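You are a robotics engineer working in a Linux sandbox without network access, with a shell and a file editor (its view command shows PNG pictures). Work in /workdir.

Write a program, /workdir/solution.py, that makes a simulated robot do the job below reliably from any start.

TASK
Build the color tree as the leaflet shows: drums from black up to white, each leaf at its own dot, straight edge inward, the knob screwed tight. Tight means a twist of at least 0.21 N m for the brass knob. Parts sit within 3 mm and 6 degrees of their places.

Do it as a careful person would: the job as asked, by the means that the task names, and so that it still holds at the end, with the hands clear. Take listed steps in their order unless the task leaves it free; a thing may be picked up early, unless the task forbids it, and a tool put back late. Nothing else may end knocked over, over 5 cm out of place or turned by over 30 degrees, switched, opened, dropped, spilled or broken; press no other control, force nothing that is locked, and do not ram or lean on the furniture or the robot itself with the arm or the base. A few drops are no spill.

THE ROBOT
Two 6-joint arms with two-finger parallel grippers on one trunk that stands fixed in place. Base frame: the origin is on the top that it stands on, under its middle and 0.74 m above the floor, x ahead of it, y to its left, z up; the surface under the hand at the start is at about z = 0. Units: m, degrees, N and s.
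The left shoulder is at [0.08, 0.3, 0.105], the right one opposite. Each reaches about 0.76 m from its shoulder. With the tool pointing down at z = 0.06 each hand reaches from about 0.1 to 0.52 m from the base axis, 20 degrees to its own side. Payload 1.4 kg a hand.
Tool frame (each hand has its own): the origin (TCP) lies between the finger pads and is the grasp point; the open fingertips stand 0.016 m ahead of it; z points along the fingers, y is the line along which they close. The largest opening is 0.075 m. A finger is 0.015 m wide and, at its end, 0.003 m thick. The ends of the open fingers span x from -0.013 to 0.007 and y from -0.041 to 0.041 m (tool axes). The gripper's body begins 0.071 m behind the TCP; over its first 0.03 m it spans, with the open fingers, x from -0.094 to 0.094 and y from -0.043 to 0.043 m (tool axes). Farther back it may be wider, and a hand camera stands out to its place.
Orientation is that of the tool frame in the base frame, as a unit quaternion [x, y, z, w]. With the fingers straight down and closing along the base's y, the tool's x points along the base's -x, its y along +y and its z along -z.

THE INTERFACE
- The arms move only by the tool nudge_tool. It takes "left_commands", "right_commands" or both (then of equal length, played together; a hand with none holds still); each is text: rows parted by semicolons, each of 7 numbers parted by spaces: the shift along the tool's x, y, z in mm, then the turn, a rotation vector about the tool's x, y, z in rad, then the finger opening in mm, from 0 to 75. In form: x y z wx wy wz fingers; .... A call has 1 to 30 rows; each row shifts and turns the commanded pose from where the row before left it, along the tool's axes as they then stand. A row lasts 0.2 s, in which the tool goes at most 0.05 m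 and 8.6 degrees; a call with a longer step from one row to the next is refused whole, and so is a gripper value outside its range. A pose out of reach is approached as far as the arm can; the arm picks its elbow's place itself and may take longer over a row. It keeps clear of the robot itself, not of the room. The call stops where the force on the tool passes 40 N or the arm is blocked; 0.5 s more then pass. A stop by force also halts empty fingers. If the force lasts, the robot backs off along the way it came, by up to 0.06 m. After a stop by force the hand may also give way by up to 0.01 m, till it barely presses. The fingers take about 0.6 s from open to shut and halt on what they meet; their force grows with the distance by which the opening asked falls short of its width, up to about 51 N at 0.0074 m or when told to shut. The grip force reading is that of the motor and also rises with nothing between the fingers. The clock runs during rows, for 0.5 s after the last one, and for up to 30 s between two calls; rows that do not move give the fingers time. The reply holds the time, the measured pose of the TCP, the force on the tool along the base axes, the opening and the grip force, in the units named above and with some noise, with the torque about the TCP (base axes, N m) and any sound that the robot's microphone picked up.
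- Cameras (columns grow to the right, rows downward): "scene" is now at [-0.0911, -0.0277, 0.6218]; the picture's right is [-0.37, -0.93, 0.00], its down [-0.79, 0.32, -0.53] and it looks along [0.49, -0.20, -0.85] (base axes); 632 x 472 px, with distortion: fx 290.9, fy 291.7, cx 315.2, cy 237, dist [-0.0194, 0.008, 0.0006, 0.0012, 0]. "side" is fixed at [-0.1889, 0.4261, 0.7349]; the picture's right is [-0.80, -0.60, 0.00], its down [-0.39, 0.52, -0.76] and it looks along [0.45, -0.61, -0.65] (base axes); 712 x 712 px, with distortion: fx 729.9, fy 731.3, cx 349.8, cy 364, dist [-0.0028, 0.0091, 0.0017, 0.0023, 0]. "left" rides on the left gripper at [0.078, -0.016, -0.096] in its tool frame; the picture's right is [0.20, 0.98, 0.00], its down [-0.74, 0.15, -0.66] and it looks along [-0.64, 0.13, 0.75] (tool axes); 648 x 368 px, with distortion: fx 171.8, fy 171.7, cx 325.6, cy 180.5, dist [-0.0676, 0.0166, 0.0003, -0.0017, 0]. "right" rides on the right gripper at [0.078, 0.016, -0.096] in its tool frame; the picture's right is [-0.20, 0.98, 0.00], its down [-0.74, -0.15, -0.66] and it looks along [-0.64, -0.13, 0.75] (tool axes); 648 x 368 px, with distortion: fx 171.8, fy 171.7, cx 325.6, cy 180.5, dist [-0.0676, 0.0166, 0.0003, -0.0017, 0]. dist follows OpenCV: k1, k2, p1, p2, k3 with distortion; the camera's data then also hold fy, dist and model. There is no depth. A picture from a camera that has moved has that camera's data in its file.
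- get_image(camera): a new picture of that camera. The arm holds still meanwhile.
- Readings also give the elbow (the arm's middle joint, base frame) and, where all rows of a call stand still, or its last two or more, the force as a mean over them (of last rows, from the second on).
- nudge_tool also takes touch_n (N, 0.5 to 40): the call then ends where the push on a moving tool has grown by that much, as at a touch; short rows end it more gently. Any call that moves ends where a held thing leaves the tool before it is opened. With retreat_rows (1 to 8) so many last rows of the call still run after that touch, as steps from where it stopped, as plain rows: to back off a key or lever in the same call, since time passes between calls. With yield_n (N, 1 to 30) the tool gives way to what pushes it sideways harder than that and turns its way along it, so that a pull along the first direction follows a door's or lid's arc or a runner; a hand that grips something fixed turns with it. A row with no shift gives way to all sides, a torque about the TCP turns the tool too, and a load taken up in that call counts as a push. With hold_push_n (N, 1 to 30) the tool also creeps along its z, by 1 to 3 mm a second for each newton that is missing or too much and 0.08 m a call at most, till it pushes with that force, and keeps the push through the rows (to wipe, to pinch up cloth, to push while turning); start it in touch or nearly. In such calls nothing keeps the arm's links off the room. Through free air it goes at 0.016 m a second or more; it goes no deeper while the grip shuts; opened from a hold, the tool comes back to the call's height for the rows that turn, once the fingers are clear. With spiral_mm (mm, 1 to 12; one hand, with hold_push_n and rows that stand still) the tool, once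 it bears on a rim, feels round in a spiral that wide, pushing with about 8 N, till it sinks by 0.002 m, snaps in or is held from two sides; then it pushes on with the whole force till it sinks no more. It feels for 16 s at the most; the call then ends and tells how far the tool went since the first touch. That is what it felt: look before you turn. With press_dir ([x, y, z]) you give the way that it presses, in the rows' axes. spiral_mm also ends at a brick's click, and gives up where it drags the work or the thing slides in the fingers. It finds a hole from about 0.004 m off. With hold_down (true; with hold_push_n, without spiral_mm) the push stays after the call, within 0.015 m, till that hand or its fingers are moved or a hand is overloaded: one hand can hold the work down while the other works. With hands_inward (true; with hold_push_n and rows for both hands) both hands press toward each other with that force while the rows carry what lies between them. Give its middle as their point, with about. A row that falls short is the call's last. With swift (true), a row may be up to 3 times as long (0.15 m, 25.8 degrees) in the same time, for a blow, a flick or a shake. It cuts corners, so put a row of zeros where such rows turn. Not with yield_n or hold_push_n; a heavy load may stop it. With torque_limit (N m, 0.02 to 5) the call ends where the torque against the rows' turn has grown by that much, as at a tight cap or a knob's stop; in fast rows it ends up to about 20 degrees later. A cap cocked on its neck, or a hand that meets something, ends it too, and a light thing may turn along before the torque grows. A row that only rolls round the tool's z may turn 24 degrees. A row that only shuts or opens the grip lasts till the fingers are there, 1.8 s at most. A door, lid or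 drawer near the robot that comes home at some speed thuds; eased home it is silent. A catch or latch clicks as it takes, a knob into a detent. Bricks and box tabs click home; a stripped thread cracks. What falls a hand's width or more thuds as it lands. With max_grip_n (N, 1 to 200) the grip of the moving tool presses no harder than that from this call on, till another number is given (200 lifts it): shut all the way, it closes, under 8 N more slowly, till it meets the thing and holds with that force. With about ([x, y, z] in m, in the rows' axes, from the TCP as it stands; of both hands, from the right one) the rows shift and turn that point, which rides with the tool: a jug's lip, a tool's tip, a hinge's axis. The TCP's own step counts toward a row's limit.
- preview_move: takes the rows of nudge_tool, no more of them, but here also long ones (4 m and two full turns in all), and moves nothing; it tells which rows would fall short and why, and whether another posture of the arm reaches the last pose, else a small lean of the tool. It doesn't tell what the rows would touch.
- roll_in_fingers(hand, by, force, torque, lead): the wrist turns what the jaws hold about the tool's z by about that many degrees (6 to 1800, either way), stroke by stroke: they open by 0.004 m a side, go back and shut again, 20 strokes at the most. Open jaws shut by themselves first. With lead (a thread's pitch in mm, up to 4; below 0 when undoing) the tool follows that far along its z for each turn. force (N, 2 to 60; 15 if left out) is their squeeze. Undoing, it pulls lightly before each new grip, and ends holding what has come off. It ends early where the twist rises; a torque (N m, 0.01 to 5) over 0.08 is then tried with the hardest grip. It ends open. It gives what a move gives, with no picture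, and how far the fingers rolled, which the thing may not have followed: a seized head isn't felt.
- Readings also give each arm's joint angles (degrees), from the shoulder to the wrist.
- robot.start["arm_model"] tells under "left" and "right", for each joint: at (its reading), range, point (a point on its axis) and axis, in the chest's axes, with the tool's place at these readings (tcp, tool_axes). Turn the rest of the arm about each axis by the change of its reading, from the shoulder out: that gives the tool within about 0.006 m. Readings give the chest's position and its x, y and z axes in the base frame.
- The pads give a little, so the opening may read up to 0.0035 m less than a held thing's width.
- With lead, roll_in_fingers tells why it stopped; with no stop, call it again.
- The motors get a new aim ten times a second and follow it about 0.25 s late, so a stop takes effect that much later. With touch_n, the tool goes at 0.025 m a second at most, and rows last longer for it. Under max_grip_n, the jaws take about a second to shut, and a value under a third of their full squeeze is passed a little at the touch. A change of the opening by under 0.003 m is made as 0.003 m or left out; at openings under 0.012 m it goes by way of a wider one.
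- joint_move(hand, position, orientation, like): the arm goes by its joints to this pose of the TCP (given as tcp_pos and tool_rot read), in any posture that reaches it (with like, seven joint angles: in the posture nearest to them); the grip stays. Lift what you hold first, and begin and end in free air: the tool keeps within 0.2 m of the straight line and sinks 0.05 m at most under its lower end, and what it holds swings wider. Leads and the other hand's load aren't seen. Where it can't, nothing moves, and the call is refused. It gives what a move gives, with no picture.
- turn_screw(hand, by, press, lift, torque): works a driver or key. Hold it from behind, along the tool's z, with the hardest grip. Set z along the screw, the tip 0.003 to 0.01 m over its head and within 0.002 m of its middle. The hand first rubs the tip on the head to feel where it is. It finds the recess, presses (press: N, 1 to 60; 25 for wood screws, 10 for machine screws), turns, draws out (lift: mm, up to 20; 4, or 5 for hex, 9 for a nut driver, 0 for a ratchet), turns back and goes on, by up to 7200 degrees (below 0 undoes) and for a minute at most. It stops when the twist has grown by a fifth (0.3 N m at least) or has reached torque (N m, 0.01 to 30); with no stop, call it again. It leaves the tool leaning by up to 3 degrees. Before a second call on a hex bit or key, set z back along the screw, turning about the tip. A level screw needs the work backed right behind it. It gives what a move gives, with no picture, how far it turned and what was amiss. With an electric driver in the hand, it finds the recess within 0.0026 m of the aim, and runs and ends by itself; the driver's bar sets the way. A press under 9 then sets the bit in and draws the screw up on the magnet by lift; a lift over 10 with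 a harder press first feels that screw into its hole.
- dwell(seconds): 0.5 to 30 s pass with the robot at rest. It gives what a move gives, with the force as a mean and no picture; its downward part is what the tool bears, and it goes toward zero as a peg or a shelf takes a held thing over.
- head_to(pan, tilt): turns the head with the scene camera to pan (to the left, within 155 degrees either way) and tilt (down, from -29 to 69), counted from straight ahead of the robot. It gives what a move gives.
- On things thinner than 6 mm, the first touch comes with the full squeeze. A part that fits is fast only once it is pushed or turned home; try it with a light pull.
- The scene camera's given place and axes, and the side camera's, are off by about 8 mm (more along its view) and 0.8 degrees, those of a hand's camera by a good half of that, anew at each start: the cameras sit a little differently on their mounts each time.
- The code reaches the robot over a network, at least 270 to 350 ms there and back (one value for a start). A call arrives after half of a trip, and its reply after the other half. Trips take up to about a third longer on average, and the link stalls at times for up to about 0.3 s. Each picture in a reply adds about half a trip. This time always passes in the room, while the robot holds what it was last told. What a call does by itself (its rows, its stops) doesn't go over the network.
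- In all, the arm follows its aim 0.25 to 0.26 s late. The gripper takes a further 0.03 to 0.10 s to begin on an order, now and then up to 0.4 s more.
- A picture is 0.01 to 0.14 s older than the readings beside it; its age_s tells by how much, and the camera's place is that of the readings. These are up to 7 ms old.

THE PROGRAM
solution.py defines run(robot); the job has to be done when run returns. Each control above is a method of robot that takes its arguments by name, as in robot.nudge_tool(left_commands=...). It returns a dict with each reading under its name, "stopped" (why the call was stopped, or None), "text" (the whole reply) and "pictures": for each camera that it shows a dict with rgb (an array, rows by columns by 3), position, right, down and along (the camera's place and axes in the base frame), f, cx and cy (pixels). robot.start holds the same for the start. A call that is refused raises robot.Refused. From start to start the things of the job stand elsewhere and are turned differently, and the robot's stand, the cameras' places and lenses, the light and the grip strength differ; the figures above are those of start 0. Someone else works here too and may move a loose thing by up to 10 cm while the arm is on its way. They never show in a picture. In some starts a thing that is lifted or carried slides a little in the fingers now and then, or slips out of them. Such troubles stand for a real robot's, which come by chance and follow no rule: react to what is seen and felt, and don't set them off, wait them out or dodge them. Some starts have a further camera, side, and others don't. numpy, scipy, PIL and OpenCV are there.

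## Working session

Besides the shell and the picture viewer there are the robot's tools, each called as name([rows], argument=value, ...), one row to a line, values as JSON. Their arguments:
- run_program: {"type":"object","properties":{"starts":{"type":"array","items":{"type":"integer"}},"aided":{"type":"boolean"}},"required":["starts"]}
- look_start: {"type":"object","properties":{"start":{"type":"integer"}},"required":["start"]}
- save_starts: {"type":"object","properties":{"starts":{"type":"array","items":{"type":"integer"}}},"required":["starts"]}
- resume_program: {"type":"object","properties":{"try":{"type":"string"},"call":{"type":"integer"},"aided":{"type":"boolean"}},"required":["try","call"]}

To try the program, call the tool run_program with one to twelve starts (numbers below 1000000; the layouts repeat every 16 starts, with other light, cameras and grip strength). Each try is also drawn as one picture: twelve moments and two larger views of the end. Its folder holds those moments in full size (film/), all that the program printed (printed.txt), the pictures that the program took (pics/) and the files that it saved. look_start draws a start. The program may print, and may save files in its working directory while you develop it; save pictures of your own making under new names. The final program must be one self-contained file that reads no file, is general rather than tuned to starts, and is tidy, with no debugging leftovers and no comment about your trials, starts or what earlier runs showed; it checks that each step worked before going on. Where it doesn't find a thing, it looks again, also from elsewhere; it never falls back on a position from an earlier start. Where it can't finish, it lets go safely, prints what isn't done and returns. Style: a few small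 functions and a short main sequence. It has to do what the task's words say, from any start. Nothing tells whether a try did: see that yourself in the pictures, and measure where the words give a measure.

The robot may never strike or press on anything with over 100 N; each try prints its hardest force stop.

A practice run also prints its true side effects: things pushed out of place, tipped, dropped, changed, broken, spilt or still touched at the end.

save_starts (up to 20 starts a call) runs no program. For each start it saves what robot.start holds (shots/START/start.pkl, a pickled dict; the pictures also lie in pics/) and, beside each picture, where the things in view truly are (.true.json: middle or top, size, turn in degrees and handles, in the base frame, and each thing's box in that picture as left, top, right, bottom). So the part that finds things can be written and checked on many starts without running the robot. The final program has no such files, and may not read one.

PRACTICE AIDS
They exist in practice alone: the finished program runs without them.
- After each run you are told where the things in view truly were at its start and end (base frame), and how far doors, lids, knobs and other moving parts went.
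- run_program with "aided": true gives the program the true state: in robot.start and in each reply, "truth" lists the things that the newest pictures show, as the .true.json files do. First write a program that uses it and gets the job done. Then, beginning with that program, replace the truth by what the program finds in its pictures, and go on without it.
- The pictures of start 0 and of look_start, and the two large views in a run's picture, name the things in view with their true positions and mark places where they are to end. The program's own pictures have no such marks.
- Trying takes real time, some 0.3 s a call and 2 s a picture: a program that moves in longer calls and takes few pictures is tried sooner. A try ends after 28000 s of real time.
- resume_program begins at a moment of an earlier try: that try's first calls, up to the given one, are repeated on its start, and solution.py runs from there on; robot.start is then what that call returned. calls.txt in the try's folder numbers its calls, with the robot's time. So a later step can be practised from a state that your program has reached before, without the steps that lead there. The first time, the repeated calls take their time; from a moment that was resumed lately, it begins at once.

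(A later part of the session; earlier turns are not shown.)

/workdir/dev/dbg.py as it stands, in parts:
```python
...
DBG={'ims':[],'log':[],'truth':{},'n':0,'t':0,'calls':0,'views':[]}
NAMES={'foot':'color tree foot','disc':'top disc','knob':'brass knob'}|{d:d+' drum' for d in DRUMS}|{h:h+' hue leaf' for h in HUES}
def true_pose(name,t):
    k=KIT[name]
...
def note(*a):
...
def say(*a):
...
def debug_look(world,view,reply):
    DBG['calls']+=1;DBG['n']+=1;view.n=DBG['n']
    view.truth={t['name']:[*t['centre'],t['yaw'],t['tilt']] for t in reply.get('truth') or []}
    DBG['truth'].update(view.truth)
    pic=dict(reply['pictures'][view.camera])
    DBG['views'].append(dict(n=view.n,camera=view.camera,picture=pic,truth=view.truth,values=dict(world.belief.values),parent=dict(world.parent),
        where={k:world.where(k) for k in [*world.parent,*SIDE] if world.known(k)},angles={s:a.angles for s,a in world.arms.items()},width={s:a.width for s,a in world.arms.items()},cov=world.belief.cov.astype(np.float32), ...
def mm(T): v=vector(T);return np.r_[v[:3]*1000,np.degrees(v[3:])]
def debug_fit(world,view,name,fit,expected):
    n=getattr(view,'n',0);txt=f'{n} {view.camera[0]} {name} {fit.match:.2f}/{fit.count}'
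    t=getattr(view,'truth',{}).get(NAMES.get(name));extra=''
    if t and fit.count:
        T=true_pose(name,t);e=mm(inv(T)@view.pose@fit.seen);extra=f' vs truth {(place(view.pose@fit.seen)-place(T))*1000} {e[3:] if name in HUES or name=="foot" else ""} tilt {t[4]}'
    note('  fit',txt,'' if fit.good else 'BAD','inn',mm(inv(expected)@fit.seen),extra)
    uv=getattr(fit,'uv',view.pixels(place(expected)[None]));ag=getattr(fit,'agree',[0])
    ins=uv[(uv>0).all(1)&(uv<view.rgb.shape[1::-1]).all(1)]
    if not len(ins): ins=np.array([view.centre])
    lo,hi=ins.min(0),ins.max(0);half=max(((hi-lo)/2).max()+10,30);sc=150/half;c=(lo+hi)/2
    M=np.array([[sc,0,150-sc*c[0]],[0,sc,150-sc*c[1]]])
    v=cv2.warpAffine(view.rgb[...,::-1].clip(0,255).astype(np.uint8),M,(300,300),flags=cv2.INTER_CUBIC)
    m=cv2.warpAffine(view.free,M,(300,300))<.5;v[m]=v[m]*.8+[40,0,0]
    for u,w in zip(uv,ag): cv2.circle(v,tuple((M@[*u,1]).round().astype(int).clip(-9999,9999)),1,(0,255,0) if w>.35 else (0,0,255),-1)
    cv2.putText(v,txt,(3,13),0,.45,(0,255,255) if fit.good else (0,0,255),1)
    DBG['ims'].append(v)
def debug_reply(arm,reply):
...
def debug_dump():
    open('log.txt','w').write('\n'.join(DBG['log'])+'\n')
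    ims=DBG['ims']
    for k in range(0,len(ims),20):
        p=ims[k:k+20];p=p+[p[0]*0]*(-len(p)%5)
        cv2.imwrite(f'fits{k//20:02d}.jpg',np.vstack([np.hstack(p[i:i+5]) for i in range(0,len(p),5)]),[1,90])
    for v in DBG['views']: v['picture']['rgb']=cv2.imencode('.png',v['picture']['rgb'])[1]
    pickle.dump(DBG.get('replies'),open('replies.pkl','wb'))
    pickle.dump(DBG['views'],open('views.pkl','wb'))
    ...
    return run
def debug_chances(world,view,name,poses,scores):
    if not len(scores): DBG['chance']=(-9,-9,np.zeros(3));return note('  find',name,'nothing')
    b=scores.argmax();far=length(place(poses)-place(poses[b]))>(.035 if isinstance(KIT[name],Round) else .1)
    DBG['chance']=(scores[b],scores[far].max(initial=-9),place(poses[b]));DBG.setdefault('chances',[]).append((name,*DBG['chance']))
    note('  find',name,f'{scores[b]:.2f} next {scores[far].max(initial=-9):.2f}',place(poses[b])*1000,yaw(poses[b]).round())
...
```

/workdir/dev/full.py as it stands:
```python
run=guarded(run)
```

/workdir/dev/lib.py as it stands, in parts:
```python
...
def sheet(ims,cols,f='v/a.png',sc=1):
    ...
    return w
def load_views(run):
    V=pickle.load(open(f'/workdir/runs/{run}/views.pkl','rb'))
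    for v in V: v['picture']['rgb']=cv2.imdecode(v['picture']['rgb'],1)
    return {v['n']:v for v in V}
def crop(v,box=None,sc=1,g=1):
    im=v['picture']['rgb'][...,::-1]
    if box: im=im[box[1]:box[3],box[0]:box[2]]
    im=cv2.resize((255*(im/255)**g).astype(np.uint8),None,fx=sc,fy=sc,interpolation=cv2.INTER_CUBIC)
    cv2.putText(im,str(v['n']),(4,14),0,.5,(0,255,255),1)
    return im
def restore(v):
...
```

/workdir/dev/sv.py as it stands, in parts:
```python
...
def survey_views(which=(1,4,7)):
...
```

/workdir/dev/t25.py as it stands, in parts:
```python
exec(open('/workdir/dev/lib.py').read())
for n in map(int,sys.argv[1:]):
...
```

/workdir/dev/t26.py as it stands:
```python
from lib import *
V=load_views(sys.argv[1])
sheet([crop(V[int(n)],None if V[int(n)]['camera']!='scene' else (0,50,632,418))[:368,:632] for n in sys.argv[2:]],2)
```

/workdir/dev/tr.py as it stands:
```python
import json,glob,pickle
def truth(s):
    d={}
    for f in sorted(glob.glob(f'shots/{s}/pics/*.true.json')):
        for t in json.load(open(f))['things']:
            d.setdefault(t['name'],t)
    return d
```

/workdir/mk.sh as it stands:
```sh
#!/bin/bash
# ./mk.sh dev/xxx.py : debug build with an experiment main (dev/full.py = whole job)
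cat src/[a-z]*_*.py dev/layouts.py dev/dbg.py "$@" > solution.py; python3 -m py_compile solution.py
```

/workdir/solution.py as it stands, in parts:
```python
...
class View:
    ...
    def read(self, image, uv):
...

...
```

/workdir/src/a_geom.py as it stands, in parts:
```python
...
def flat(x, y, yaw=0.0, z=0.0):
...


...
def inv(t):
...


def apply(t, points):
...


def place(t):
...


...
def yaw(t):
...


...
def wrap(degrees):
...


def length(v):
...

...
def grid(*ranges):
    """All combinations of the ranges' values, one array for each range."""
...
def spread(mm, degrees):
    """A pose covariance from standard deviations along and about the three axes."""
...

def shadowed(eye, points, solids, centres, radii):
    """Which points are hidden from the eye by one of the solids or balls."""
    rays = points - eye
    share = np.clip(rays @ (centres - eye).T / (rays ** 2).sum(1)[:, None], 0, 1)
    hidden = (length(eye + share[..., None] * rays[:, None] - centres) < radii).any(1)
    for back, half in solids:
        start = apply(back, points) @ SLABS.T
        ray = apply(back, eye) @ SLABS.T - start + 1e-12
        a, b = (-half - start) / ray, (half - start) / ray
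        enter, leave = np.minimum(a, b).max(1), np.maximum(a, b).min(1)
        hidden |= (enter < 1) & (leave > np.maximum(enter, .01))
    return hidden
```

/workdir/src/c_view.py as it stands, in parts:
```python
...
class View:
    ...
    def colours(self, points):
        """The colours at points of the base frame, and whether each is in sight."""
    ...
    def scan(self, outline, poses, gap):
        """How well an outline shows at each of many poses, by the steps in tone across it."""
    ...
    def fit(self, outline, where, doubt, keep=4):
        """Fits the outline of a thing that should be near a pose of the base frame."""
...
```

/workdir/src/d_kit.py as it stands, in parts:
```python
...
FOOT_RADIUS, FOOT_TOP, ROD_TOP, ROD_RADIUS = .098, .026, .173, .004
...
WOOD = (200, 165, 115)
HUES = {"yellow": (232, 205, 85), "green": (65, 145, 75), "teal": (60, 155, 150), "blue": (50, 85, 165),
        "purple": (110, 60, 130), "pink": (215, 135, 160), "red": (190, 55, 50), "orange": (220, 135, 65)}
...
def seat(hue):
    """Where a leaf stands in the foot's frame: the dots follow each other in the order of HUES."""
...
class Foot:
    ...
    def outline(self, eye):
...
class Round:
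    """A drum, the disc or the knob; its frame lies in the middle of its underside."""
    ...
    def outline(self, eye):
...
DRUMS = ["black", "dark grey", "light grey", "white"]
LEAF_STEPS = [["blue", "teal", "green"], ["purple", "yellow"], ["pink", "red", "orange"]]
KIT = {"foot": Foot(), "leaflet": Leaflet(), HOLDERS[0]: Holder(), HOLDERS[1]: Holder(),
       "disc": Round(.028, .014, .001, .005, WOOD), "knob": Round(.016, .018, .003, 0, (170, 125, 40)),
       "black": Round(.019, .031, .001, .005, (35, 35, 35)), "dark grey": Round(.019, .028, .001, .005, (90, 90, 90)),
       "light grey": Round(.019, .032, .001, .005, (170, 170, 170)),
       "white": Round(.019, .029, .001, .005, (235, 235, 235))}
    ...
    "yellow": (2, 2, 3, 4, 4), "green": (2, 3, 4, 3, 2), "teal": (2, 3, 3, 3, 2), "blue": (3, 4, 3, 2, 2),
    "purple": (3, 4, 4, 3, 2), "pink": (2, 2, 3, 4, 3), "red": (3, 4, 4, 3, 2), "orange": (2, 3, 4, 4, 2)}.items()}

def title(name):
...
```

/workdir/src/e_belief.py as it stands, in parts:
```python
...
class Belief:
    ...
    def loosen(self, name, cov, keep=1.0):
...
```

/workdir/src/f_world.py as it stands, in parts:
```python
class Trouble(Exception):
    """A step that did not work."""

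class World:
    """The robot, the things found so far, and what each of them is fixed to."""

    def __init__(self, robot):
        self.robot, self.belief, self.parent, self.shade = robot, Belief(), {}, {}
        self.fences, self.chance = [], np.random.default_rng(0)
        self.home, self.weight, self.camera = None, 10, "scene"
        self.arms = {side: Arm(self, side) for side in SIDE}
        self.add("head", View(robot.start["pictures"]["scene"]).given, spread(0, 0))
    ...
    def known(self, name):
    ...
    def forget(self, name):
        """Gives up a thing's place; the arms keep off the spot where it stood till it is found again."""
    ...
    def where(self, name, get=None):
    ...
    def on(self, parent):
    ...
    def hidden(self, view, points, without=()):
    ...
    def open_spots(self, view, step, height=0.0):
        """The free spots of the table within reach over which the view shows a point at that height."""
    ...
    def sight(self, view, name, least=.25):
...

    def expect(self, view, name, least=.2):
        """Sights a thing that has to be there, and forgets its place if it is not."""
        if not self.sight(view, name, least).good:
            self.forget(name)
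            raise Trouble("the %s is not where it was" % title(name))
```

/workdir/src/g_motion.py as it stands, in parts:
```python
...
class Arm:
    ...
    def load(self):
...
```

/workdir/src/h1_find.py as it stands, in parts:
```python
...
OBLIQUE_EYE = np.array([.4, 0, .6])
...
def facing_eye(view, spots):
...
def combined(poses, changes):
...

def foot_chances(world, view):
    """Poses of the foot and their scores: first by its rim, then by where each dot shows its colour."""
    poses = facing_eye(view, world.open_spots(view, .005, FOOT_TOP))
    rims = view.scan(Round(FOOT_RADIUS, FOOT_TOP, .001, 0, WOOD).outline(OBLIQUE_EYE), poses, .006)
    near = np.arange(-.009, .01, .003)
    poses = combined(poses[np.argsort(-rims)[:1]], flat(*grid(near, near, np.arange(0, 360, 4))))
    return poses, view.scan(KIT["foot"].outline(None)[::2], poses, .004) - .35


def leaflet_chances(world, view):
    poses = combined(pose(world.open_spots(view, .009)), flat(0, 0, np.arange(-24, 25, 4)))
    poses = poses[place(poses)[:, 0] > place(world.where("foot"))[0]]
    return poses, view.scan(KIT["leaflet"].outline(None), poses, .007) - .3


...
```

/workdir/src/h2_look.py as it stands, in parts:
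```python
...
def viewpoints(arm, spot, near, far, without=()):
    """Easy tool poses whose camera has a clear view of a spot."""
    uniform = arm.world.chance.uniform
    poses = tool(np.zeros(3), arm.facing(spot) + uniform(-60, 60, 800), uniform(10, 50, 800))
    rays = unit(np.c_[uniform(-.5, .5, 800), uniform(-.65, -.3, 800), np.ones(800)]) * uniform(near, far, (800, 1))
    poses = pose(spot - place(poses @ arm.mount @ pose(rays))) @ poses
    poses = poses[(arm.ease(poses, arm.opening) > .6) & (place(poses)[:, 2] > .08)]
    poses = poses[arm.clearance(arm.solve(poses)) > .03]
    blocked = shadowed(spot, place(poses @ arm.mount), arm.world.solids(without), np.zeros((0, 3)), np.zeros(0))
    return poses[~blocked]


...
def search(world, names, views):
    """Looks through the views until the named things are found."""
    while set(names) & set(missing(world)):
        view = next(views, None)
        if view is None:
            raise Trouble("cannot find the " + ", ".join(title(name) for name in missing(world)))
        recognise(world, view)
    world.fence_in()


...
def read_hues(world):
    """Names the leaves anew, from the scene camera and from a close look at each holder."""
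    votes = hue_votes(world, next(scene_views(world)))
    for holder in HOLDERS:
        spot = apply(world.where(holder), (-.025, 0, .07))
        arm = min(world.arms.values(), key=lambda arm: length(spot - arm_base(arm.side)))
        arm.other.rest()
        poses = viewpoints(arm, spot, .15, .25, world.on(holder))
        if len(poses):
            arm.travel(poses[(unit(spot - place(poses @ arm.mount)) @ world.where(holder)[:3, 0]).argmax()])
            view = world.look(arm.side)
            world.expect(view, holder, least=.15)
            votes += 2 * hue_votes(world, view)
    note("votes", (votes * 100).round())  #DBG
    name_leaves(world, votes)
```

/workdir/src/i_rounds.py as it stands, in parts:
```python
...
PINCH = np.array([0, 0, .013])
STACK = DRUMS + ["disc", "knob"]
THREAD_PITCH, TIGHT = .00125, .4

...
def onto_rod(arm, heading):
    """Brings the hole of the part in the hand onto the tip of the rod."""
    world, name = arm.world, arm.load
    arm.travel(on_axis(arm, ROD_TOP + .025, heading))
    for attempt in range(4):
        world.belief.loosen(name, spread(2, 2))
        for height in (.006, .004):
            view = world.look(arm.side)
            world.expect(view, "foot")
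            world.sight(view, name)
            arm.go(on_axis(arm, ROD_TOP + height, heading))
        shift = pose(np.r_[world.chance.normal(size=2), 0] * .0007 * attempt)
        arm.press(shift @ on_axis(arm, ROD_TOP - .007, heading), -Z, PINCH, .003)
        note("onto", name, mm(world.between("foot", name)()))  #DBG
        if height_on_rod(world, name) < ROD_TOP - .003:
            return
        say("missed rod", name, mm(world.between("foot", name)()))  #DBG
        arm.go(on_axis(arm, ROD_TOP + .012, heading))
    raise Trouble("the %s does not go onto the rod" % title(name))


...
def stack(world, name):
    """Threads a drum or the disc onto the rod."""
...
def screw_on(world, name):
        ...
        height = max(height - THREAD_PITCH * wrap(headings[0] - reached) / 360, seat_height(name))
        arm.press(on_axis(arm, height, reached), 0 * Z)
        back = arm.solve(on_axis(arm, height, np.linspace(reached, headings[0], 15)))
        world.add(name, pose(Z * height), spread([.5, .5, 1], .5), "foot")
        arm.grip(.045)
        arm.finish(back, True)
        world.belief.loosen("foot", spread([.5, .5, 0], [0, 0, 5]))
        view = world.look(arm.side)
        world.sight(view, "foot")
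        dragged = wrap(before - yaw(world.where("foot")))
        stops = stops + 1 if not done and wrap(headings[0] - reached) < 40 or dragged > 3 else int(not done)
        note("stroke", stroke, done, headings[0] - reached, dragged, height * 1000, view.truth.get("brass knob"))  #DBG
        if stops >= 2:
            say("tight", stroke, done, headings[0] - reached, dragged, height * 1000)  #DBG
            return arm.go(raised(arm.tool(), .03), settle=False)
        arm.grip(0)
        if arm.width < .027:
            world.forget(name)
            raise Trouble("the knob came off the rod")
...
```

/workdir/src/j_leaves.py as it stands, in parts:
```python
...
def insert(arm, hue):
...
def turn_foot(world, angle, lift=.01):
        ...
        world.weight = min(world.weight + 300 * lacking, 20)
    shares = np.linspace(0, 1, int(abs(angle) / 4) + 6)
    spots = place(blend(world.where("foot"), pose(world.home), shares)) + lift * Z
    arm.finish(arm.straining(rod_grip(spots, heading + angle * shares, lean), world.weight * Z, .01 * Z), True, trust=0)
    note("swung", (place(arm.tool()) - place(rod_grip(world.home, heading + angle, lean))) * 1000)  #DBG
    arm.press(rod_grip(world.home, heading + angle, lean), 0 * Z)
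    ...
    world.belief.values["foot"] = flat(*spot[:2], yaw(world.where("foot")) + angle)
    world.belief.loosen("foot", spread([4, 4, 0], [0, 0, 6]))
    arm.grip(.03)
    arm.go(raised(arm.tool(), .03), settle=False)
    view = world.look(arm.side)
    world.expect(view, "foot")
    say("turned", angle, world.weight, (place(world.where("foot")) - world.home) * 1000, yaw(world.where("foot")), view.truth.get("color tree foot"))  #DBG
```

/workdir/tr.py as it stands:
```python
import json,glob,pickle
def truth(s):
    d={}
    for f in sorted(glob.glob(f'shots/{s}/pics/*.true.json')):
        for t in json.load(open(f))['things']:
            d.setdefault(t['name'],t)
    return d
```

View /workdir/v/a.png

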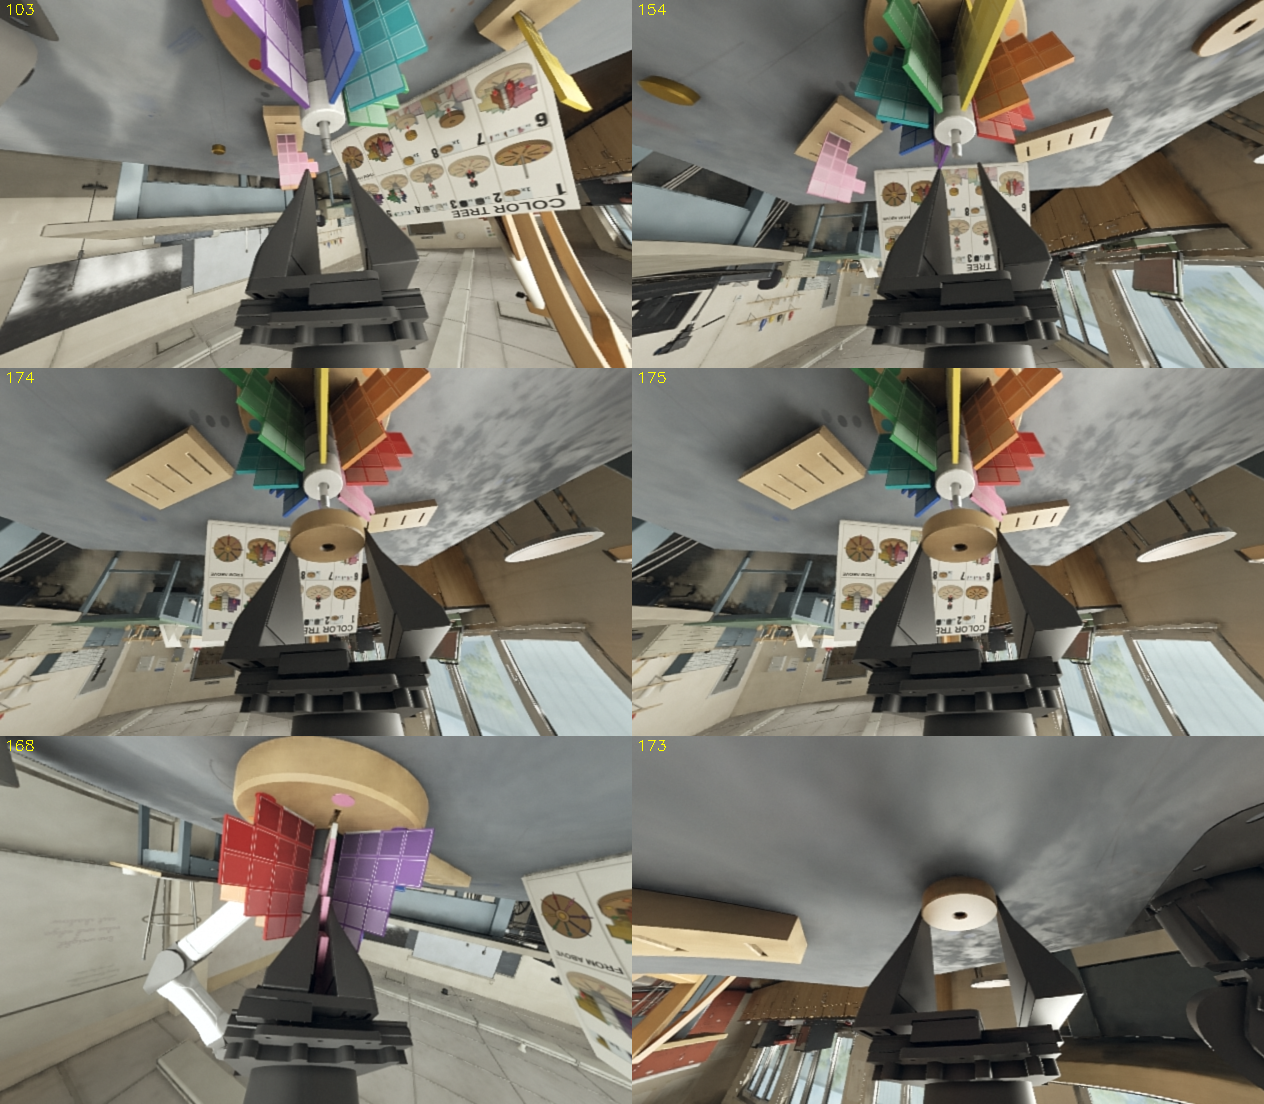

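```bash
cd /workdir && for d in runs/006* runs/008* runs/011* runs/013* runs/017* runs/018*; do echo $d $(date -r $d/solution.py +%T) $(date -r $d/printed.txt +%T) $(date -r $d/film.png +%T) pics $(ls $d/pics | grep -c png) $(tail -1 $d/calls.txt | cut -c1-40); done; python3 - <<'E'
import os,glob,re
import numpy as np
d='runs/018_start0/'
P=sorted(glob.glob(d+'pics/*.png'))
print(P[:3],len(P))
print(open(d+'calls.txt').read()[:600])
t=[os.path.getmtime(p) for p in P]
print(np.diff(t).round()[:80])
E
```

```text
runs/006_start1 12:01:37 12:01:37 00:00:00 pics 56 166 197.4 s nudge_tool
runs/006_start4 12:01:36 12:01:37 00:00:00 pics 56 166 192.8 s nudge_tool
runs/006_start9 12:01:38 12:01:38 00:00:00 pics 56 166 196.9 s nudge_tool
runs/008_start1 13:14:35 13:20:14 00:00:00 pics 66 152 359.1 s get_image
runs/011_start1 14:11:41 14:47:54 00:00:00 pics 80 323 870.3 s get_image
runs/013_start16 15:35:02 15:35:35 00:00:00 pics 13 20 44.4 s get_image
runs/013_start17 15:34:57 15:35:30 00:00:00 pics 13 20 41.8 s get_image
runs/013_start18 15:34:44 15:35:17 00:00:00 pics 13 20 43.2 s get_image
runs/013_start19 15:34:43 15:35:16 00:00:00 pics 13 20 42.5 s get_image
runs/013_start20 15:34:45 15:35:18 00:00:00 pics 13 20 41.4 s get_image
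runs/013_start21 15:35:01 15:35:35 00:00:00 pics 13 20 43.8 s get_image
runs/013_start22 15:34:45 15:35:18 00:00:00 pics 13 20 41.6 s get_image
runs/013_start23 15:35:01 15:35:33 00:00:00 pics 13 20 44.1 s get_image
runs/017_start0 17:14:40 17:15:47 00:00:00 pics 15 27 88.5 s get_image
runs/018_start0 17:17:52 18:05:33 00:00:00 pics 243 742 1960.4 s get_image
['runs/018_start0/pics/000_left.png', 'runs/018_start0/pics/000_right.png', 'runs/018_start0/pics/000_scene.png'] 243
1 1.9 s nudge_tool
2 5.2 s nudge_tool
3 7.8 s nudge_tool
4 10.5 s nudge_tool
5 12.1 s head_to
6 12.4 s get_image
7 29.0 s nudge_tool
8 29.3 s get_image
9 35.8 s nudge_tool
10 36.2 s get_image
11 43.6 s nudge_tool
12 45.5 s nudge_tool
13 45.8 s get_image
14 53.1 s nudge_tool
15 53.4 s get_image
16 60.2 s nudge_tool
17 60.5 s get_image
18 66.1 s nudge_tool
19 70.9 s nudge_tool
20 71.2 s get_image
21 78.7 s nudge_tool
22 79.0 s get_image
23 86.3 s nudge_tool
24 87.9 s nudge_tool
25 88.2 s get_image
26 95.5 s nudge_tool
27 95.8 s get_image
28 102.8 s nudge_tool
29 103.1 s get_image
30 107.6 s nudg
[0. 0. 0. 0. 0. 0. 0. 0. 0. 0. 0. 0. 0. 0. 0. 0. 0. 0. 0. 0. 0. 0. 0. 0.
 0. 0. 0. 0. 0. 0. 0. 0. 0. 0. 0. 0. 0. 0. 0. 0. 0. 0. 0. 0. 0. 0. 0. 0.
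 0. 0. 0. 0. 0. 0. 0. 0. 0. 0. 0. 0. 0. 0. 0. 0. 0. 0. 0. 0. 0. 0. 0. 0.
 0. 0. 0. 0. 0. 0. 0. 0.]
```

```bash
cd /workdir && df -h /workdir | tail -1; du -sh runs runs/018_start0; ls runs/018_start0/pics | sed -n '7,14p'
python3 - <<'E'
def sub(f,a,b,n=1):
    s=open(f).read(); assert s.count(a)>=1,(f,a); open(f,'w').write(s.replace(a,b) if n==0 else s.replace(a,b,n))
sub('dev/dbg.py',"pic=dict(reply['pictures'][view.camera])","pic=dict(reply['pictures'][view.camera]);pic['rgb']=None")
sub('dev/dbg.py',"    for v in DBG['views']: v['picture']['rgb']=cv2.imencode('.png',v['picture']['rgb'])[1]\n","")
sub('dev/dbg.py',"    DBG['ims'].append(v)","    DBG['ims'].append(cv2.imencode('.jpg',v,[1,92])[1])")
sub('dev/dbg.py',"p=ims[k:k+20];p=p+","p=[cv2.imdecode(i,1) for i in ims[k:k+20]];p=p+")
sub('dev/dbg.py',"txt=f'{n} {view.camera[0]} {name} {fit.match:.2f}/{fit.count}'","txt=f'{n} {view.camera[0]} {name} {fit.match:.2f}/{fit.count}'\n    if not fit.count: return note('  fit',txt)")
sub('dev/dbg.py',"    note('  fit',txt,'' if","    note('  fit',f'#{len(DBG[\"ims\"])}',txt,'' if")
s=open('dev/lib.py').read()
a=s.index('def load_views');b=s.index('def crop')
s=s[:a]+'''class Views(dict):
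    def __getitem__(s,n):
        v=dict.__getitem__(s,n)
        return dict(v,picture=dict(v['picture'],rgb=cv2.imread(s.files[n-1])[...,::-1].copy()))
def load_views(run):
    V=Views({v['n']:v for v in pickle.load(open(f'/workdir/runs/{run}/views.pkl','rb'))})
    V.files=sorted([f for f in glob.glob(f'/workdir/runs/{run}/pics/*.png') if '/000_' not in f],key=lambda f:int(f.split('/')[-1].split('_')[0]))
    return V
def fit_tiles(run,ids):
    out=[]
    for i in ids:
        m=cv2.imread(f'/workdir/runs/{run}/fits{i//20:02d}.jpg');r,c=divmod(i%20,5);out.append(m[r*300:r*300+300,c*300:c*300+300])
    return out
'''+s[b:]
open('dev/lib.py','w').write(s)
E
cat > dev/t27.py <<'E'
from lib import *
V=load_views('018_start0');print(len(V),len(V.files))
for n in map(int,sys.argv[1:]):
    w,view=restore(V[n]);DBG['log']=[]
    if not w.known('foot'): continue
    view.truth=V[n]['truth'];view.n=n
    for name in ['foot']+w.on('foot')[::-1]:
        if name in DRUMS[:-1]: continue
        w.sight(view,name)
    print(n,'; '.join(' '.join(l.split()[6:8]) for l in DBG['log'] if '#' in l))
    t=view.truth.get('color tree foot');print('   ',mm(w.where('foot')),t)
sheet([cv2.imdecode(i,1) for i in DBG['ims']][:20],5,sc=.9)
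E
cd dev && python3 -c "
import os;os.chdir('/workdir');import sys;sys.path.insert(0,'dev');sys.argv=['',*'103 174 168 154 155 150 108 109 169'.split()];exec(open('dev/t27.py').read())"
```

```text
/dev/vda        252G  2.6G   79G   4% /
968M	runs
000_side.json
000_side.png
008_scene.json
008_scene.png
011_left.json
011_left.png
014_left.json
014_left.png
239 239
103 purple 0.43/36; blue 0.42/35; teal 0.36/32; green 0.38/31; white 0.42/48
    [ 277.11 -185.99    0.08   -0.02    0.05  -13.61] [0.274, -0.191, 0.087, -16.0, 0]
174 foot 0.13/13; orange 0.34/62; red 0.64/43; pink 0.33/33; blue 0.55/33; teal 0.46/36; green 0.20/62; yellow 0.39/36; white 0.46/54
    [ 264.03 -188.54   -0.03   -0.05    0.02 -163.56] [0.261, -0.194, 0.087, -166.0, 0]
168 foot 0.35/34; red 0.48/72; purple 0.24/48
    [ 263.69 -188.58   -0.01   -0.03    0.01 -163.6 ] [0.261, -0.194, 0.087, -166.0, 0]
154 foot 0.37/19; orange 0.60/53; red 0.55/35; purple 0.25/30; blue 0.51/30; teal 0.36/43; green 0.27/53; yellow 0.24/45; white 0.53/52
    [ 266.1  -186.02    0.07    0.19   -0.03  164.27] [0.263, -0.191, 0.087, 162.0, 0]
155 foot 0.46/21; orange 0.51/52; red 0.54/36; purple 0.22/31; blue 0.54/32; teal 0.49/45; green 0.26/54; yellow 0.31/50; white 0.48/53
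    [ 264.38 -188.92   -0.01   -0.02    0.02 -163.75] [0.261, -0.194, 0.087, -166.0, 0]
150 foot 0.43/38; red 0.40/50; yellow 0.49/75
    [ 266.25 -185.86    0.07    0.18   -0.04  164.25] [0.263, -0.191, 0.087, 162.0, 0]
108 foot 0.41/45; purple 0.18/76; blue 0.40/15; green 0.30/51; white 0.53/59
    [ 275.67 -184.43   -0.03    0.      0.02  -14.06] [0.274, -0.191, 0.087, -16.0, 0]
109 foot 0.34/46; purple 0.25/76; blue 0.53/15; green 0.45/52; white 0.42/58
    [ 265.24 -181.96    0.01   -0.06   -0.01 -132.66] [0.262, -0.187, 0.087, -135.0, 0]
169 foot 0.39/34; orange 0.21/9; red 0.53/61; pink 0.19/77; purple 0.14/63
    [ 263.99 -188.4    -0.01   -0.04    0.01 -163.57] [0.261, -0.194, 0.087, -166.0, 0]
```

View /workdir/v/a.png

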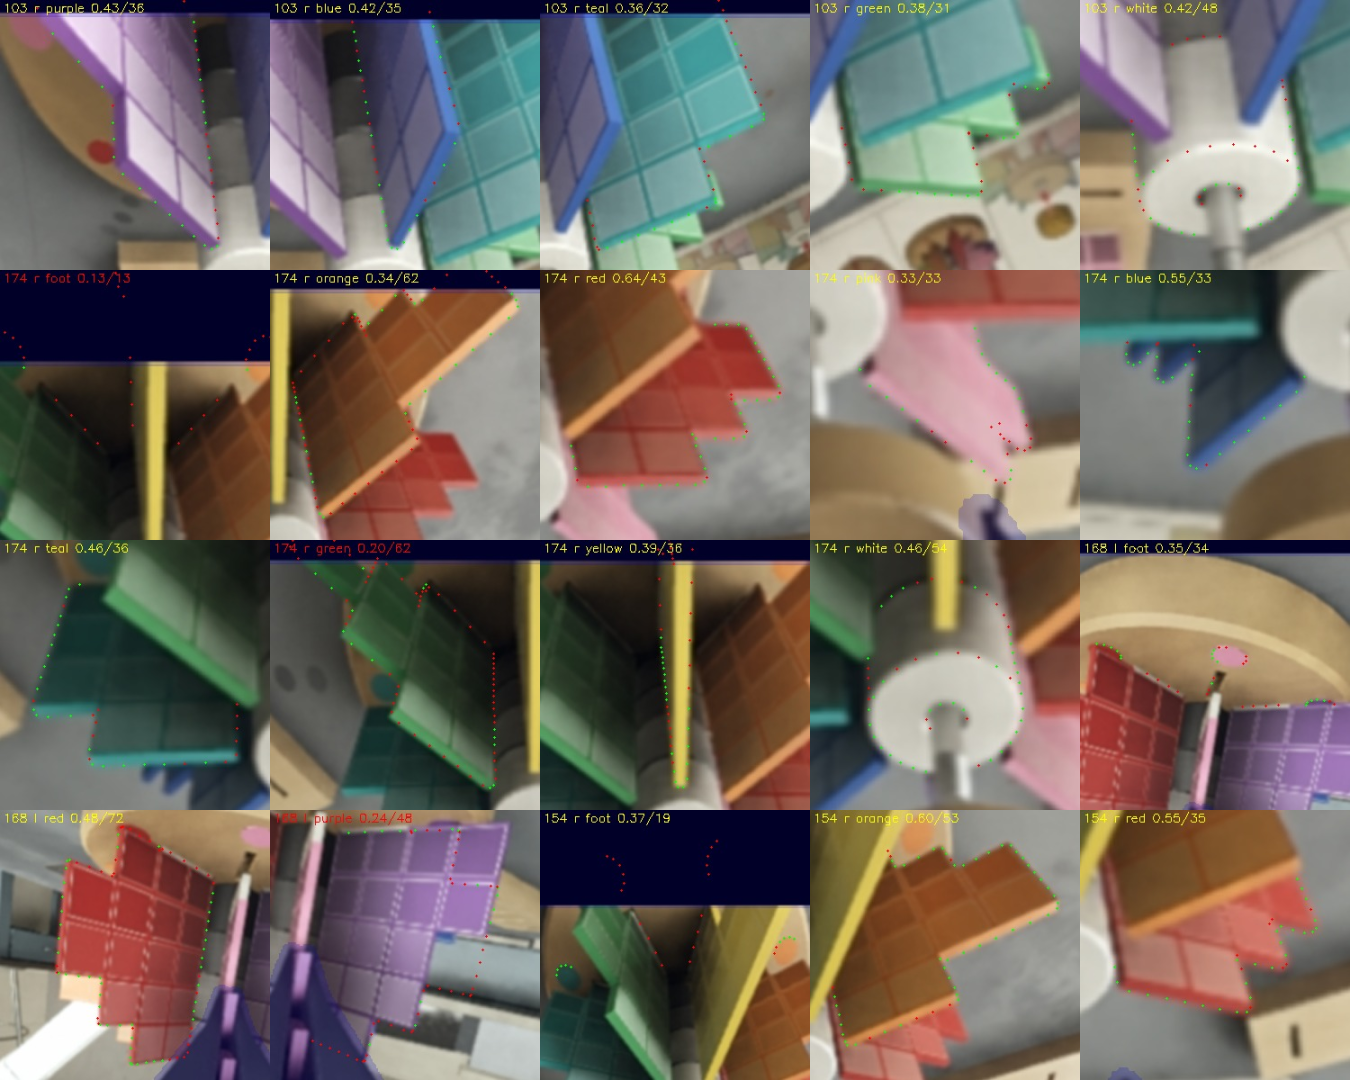

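```bash
cd /workdir && cat > dev/t28.py <<'E'
from lib import *
V=load_views('018_start0');best={}
for n,v in V.items():
    if v['camera']=='scene' or 'foot' not in v['where']: continue
    W=v['where'];E=W[v['camera']+' eye']
    for h in HUES:
        if h not in W: continue
        e=apply(inv(W[h]),place(E))-[.04,0,.07];q=abs(e[1])/length(e)**2
        c=apply(inv(E)@W[h],np.array([[0,0,0],[.084,0,0],[0,0,.132],[.084,0,.132]]))
        if c[:,2].min()<.03 or (np.abs(c[:,:2]/c[:,2:])>[1.8,1]).any(): continue
        best.setdefault(h,[]).append((q,n))
ims=[]
for h in HUES:
    for q,n in sorted(best[h])[::-1]:
        w,view=restore(V[n]);T=w.where(h)
        x,z=np.meshgrid(np.arange(-.01,.115,.0005),np.arange(.145,-.005,-.0005));P=np.stack([x,0*x,z],-1)
        c=apply(T,KIT[h].balls[:,:3])
        if (w.hidden(view,c,[h])|~view.colours(c)[1]).mean()>.15: continue
        im=view.colours(apply(T,P.reshape(-1,3)))[0].reshape(P.shape)[...,::-1].clip(0,255).astype(np.uint8).copy()
        C=KIT[h].corners;cv2.polylines(im,[np.c_[(C[:,0]+.01)/.0005,(.145-C[:,2])/.0005].round().astype(np.int32)],True,(255,255,255),1)
        cv2.putText(im,f'{h} {n}',(3,12),0,.45,(0,255,255));ims.append(im);break
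sheet(ims,4)
E
python3 dev/t28.py
```

```text
(no output)
```

View /workdir/v/a.png

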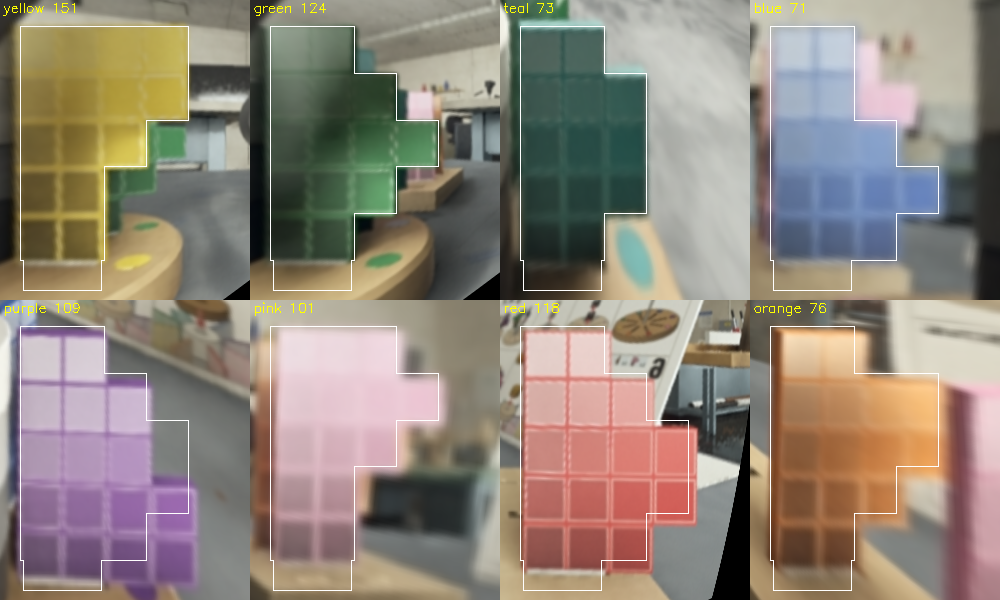

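```bash
cd /workdir && cat > dev/ed.py <<'E'
def sub(f,a,b,n=1):
    f='/workdir/'+f;s=open(f).read(); assert s.count(a)>=1,(f,a); open(f,'w').write(s.replace(a,b) if n==0 else s.replace(a,b,n))
def between(f,a,b,new):
    f='/workdir/'+f;s=open(f).read();i=s.index(a);j=s.index(b,i+1) if b else len(s);open(f,'w').write(s[:i]+new+s[j:])
E
cd dev && python3 - <<'E'
from ed import *
sub('src/d_kit.py','"purple": (3, 4, 4, 3, 2)','"purple": (4, 4, 3, 3, 2)')
E
cd .. && cat > dev/t29.py <<'E'
from lib import *
V=load_views('018_start0');T=V[174]['where']['foot']
ims=[]
for n in [104,105,106,107]+list(range(175,190)):
    w,view=restore(V[n]);T=V[174 if n>170 else 103]['where']['foot']
    poses = facing_eye(view, w.open_spots(view, .005, FOOT_TOP))
    rims = view.scan(Round(FOOT_RADIUS, FOOT_TOP, .001, 0, WOOD).outline(OBLIQUE_EYE), poses, .006)
    d=length(place(poses)-place(T));print(n,view.camera,rims.max().round(2),(d[rims.argmax()]*1000).round(),rims[d<.012].max(initial=0).round(2),rims[d>.03].max().round(2))
E
python3 dev/t29.py
```

```text
104 right 0.21 111.0 0.13 0.21
105 scene 0.42 6.0 0.42 0.29
106 scene 0.43 6.0 0.43 0.29
107 scene 0.44 9.0 0.44 0.27
175 right 0.24 117.0 0.15 0.24
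176 scene 0.49 10.0 0.49 0.3
177 scene 0.47 10.0 0.47 0.28
178 scene 0.49 10.0 0.49 0.29
179 scene 0.46 9.0 0.46 0.35
180 left 0.2 698.0 0.0 0.2
181 right 0.42 2.0 0.42 0.33
182 left 0.3 839.0 0.0 0.3
183 right 0.2 400.0 0.0 0.2
184 left 0.54 4.0 0.54 0.29
185 right 0.39 2.0 0.39 0.36
186 left 0.13 718.0 0.0 0.13
187 right 0.11 373.0 0.0 0.11
188 right 0.12 452.0 0.0 0.12
189 scene 0.49 4.0 0.49 0.31
```

```bash
cd /workdir && cat > dev/t29.py <<'E'
from lib import *
import time
V=load_views('018_start0')
def tree(w,eye,leaves):
    parts=[KIT['foot'].outline(eye)]
    for h in w.on('foot'):
        if h in HUES and leaves:
            o=KIT[h].outline(apply(inv(seat(h)),eye));S=seat(h)
            o[:,:3]=apply(S,o[:,:3]);o[:,3:6]=o[:,3:6]@S[:3,:3].T;o[:,6:9]=o[:,6:9]@S[:3,:3].T;parts.append(o)
    o=np.vstack(parts)[::2]
    solids=[s for h in w.on('foot') for s in KIT[h].solids(w.belief.values[h])]
    return o[~shadowed(eye,o[:,:3],solids,np.zeros((0,3)),np.zeros(0))]
for n in [105,106,107,176,177,178,179,181,184,185,189,180,182,175]:
    w,view=restore(V[n]);T=V[174 if n>170 else 103]['where']['foot']
    poses = facing_eye(view, w.open_spots(view, .005, FOOT_TOP))
    rims = view.scan(Round(FOOT_RADIUS, FOOT_TOP, .001, 0, WOOD).outline(OBLIQUE_EYE), poses, .006)
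    near = np.arange(-.009, .01, .003);sh=flat(*grid(near,near));A=np.arange(0,360,4);out=[]
    for leaves in (0,1):
        t=time.time();P=poses[rims.argmax()]@flat(0,0,A)
        S=np.array([view.scan(tree(w,apply(inv(p),place(view.pose)),leaves),p@sh,.004).max() for p in P])
        e=wrap(yaw(P)-yaw(T));out+=[S.max().round(2),e[S.argmax()].round(),S[abs(e)>20].max().round(2),round(time.time()-t,1),'|']
    print(n,view.camera,*out)
E
python3 dev/t29.py
```

```text
105 scene 0.59 -1.0 0.42 0.2 | 0.47 -1.0 0.3 0.9 |
106 scene 0.59 -1.0 0.42 0.2 | 0.5 -1.0 0.31 0.9 |
107 scene 0.59 -2.0 0.42 0.2 | 0.48 -2.0 0.33 0.9 |
176 scene 0.49 -2.0 0.37 0.2 | 0.37 2.0 0.26 1.6 |
177 scene 0.48 3.0 0.37 0.2 | 0.38 3.0 0.22 1.4 |
178 scene 0.5 6.0 0.39 0.2 | 0.36 -2.0 0.26 1.4 |
179 scene 0.51 -2.0 0.34 0.2 | 0.36 2.0 0.25 1.5 |
181 right 0.65 1.0 0.45 0.2 | 0.38 1.0 0.28 1.6 |
184 left 0.62 1.0 0.4 0.2 | 0.47 1.0 0.32 1.6 |
185 right 0.56 -3.0 0.4 0.2 | 0.42 1.0 0.28 1.6 |
189 scene 0.5 1.0 0.33 0.2 | 0.42 1.0 0.26 1.6 |
180 left 0.36 165.0 0.36 0.2 | 0.15 -103.0 0.15 1.6 |
182 left 0.09 -152.0 0.09 0.2 | 0.05 72.0 0.05 1.6 |
175 right 0.29 67.0 0.29 0.2 | 0.13 -81.0 0.13 1.6 |
```

```bash
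cd /workdir/dev && python3 - <<'E'
from ed import *
between('src/h1_find.py','def foot_chances','def leaflet_chances','''def foot_chances(world, view):
    """Poses of the foot and their scores: first by its rim, then by the dots that its leaves leave in sight."""
    poses = facing_eye(view, world.open_spots(view, .005, FOOT_TOP))
    rims = view.scan(Round(FOOT_RADIUS, FOOT_TOP, .001, 0, WOOD).outline(OBLIQUE_EYE), poses, .006)
    solids = [solid for name in world.on("foot") for solid in KIT[name].solids(world.belief.values[name])]
    poses = combined(poses[np.argsort(-rims)[:1]], flat(0, 0, np.arange(0, 360, 4)))
    shifts, dots = flat(*grid(*[np.arange(-.009, .01, .003)] * 2)), KIT["foot"].outline(None)[::2]
    scores = [view.scan(dots[~shadowed(apply(inv(where), place(view.pose)), dots[:, :3], solids)], where @ shifts, .004)
              for where in poses]
    return combined(poses, shifts), np.ravel(scores) + rims.max(initial=0) - .72


''')
sub('src/a_geom.py','def shadowed(eye, points, solids, centres, radii):','def shadowed(eye, points, solids, centres=np.zeros((0, 3)), radii=0):')
sub('src/a_geom.py','< radii).any(1)','< radii).any(1)')
sub('src/a_geom.py','''    share = np.clip(rays @ (centres - eye).T / (rays ** 2).sum(1)[:, None], 0, 1)
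''','''    share = np.clip(rays @ (centres - eye).T / (rays ** 2).sum(1)[:, None], 0, 1)
''')
sub('src/h2_look.py',', np.zeros((0, 3)), np.zeros(0))',')')
between('src/f_world.py','    def expect(','', '''    def expect(self, view, name, least=.2):
        """Sights a thing that has to be there, with the parts on it, and forgets its place if it is not."""
        rounds = [part for part in STACK if self.parent.get(part) == name]
        leaves = [part for part in HUES if self.parent.get(part) == name]
        fits = [self.sight(view, name, least)] + [self.sight(view, part) for part in rounds[-1:] + leaves]
        note("expect", name, sum(fit.match * fit.count for fit in fits) / max(1, sum(fit.count for fit in fits)))  #DBG
        if sum((fit.match - least) * fit.count for fit in fits) <= 0:
            self.forget(name)
            raise Trouble("the %s is not where it was" % title(name))


''')
sub('src/i_rounds.py','STACK = DRUMS + ["disc", "knob"]\n','')
sub('src/d_kit.py','LEAF_STEPS =','STACK = DRUMS + ["disc", "knob"]\nLEAF_STEPS =')
sub('src/h2_look.py','            world.expect(view, holder, least=.15)\n','''            if not world.sight(view, holder, least=.15).good:
                note("holder unseen", holder)  #DBG
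                world.forget(holder)
                raise Trouble("the %s is not where it was" % holder)
''')
sub('src/j_leaves.py','''    world.belief.loosen("foot", spread([4, 4, 0], [0, 0, 6]))
''','''    world.belief.loosen("foot", spread([4, 4, 0], [0, 0, 6]))
    for part in world.on("foot"):
        world.belief.loosen(part, spread([.3, .3, 0], [1, .3, 0]))
''')
sub('src/j_leaves.py','''    world.sight(view, "foot")
    world.sight(view, hue)
    say("set"''','''    world.expect(view, "foot")
    note("set"''')
sub('src/j_leaves.py','    say("turned"','    note("turned"')
sub('src/i_rounds.py','''        world.sight(view, "foot")
        dragged''','''        world.expect(view, "foot")
        dragged''')
sub('src/h2_look.py','raise Trouble("cannot find the "','raise Defeat("cannot find the "')
sub('src/f_world.py','''class World:''','''class Defeat(Exception):
    """A step that is not worth trying again."""


class World:''')
E
cd .. && grep -n "shadowed" src/*.py; sed -i 's/^def debug_chances/def debug_chances/' dev/dbg.py; cat dev/t12.py dev/sv.py; grep -n "holder .*/" runs/018_start0/log.txt | awk '{print $8}' | tr '\n' ' '; grep -A6 " low " runs/018_start0/log.txt | grep "low\|fit" | cut -c1-150
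```

```text
src/a_geom.py:116:def shadowed(eye, points, solids, centres=np.zeros((0, 3)), radii=0):
src/f_world.py:83:        return shadowed(place(view.pose), points, self.solids(without), centres, radii)
src/h1_find.py:36:    scores = [view.scan(dots[~shadowed(apply(inv(where), place(view.pose)), dots[:, :3], solids)], where @ shifts, .004)
src/h2_look.py:11:    blocked = shadowed(spot, place(poses @ arm.mount), arm.world.solids(without))
exec(open('/workdir/dev/sv.py').read())
which=tuple(map(int,sys.argv[1].split(',')));ims=[]
for w,view,lay in survey_views(which):
    t=time.time();out=view.tag;DBG['chances']=[];DBG['ims']=[]
    recognise(w,view)
    for name,s,s2,p in DBG['chances']:
        names=DRUMS if name in DRUMS else ['red','pink'] if name in HOLDERS else [name]
        ok=name=='leaflet' or length(np.array([lay[NAMES[n]][:2] for n in names])-p[:2]).min()<(.065 if name in HOLDERS else .035)
        out+=f" |{name[:2]} {s:5.2f}{'*' if ok else '!' if s>0 else ' '}"+(f'{s2:5.2f}' if name in('leaflet','disc','knob','white',HOLDERS[1]) else '')
    if 'red' in w.parent:
        F=true_pose('foot',lay[NAMES['foot']]);F[2,3]=0
        out+=f" hue {max(length(place(inv(F)@true_pose(h,lay[NAMES[h]]))-place(w.between('foot',h)())) for h in HUES)*1000:.0f}"
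    print(out,f'{time.time()-t:.1f}');ims.append(DBG['ims'][1])
sheet(ims[:16],8,sc=.8)
exec(open('/workdir/dev/lib.py').read())
def survey_views(which=(1,4,7)):
    for r in sorted(glob.glob('/workdir/runs/01[34]_start*')):
        n=int(r[-2:]);V=load_views(r.split('/')[-1])
        for k in which:
            w,view=restore(V[k]);view.tag=f'{n}.{k}'
            yield w,view,LAYOUTS[n%16]
0.40/50 0.36/60 0.37/58 0.32/56 0.43/50 0.43/48 0.34/52 0.37/36 0.39/55 0.39/53 0.51/58 0.51/49 0.54/58 0.58/43 0.49/61 0.48/57 0.36/60 0.37/53 0.42/61 0.38/59 [170s c53] low black [-1.7 -2.3 83.2  0.2  0.8 29.4]
[174s c56]   fit 21 r black 0.34/49  inn [ 0.2  0.1 -1.5  0.   0.1 -0. ]  vs truth [ 2.8  6.7 -1.9]  tilt 0
[218s c73] low dark grey [ 0.8  0.3 73.8 -0.3  0.2 66.6]
[222s c76]   fit 28 l dark grey 0.43/50  inn [ 1.2  0.  -0.8  0.1  0.2  0. ]  vs truth [ 1.7  7.2 -0.7]  tilt 0
[266s c93] low light grey [-0.9 -1.3 89.2  0.3  0.1 20. ]
[270s c96]   fit 35 r light grey 0.46/62  inn [ 0.1 -0.4 -0.7  0.2  0.1  0. ]  vs truth [ 2.9  6.4 -0.6]  tilt 0
[276s c98]   fit 36 r white 0.50/64  inn [ 0.5 -4.3  1.  -0.2  0.  -0. ]  vs truth [-2.4  9.   0.5]  tilt 0
[307s c112] low white [ -0.6  -0.9 120.4   0.1  -0.  -59.3]
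[310s c115]   fit 42 r white 0.48/58  inn [-0.2 -0.3 -1.   0.1 -0.1 -0. ]  vs truth [ 3.1  6.2 -1.5]  tilt 0
```

```bash
cd /workdir && cat > dev/t30.py <<'E'
exec(open('/workdir/dev/sv.py').read())
out=[]
for w,view,lay in survey_views((1,4,7)):
    p,s=foot_chances(w,view);F=true_pose('foot',lay[NAMES['foot']]);b=s.argmax()
    out.append(f"{s[b]:.2f}{'' if length(place(p[b])-place(F))<.03 and abs(wrap(yaw(p[b])-yaw(F)))<8 else '!'}")
print(*out)
V=load_views('018_start0')
for n in [105,176,177,178,179,181,184,185,189,180,182,175,104,183,186]:
    w,view=restore(V[n]);p,s=foot_chances(w,view);print(n,s.max().round(2),end='; ')
E
python3 dev/t30.py && ./mk.sh dev/full.py
```

```text
0.53 0.53 0.55 0.46 0.47 0.44 0.42 0.49 0.51 0.44 0.43 0.43 0.41 0.39 0.38 0.39 0.45 0.49 0.43 0.40 0.40 0.46 0.47 0.49 0.47 0.47 0.50 0.43 0.37 0.46 0.58 0.52 0.39 0.37 0.28 0.40 0.54 0.46 0.55 0.51 0.55 0.60 0.46 0.45 0.34 0.52 0.42 0.54
105 0.3; 176 0.26; 177 0.23; 178 0.27; 179 0.25; 181 0.34; 184 0.44; 185 0.23; 189 0.27; 180 -0.16; 182 -0.33; 175 -0.19; 104 -0.33; 183 -0.29; 186 -0.42; 
```

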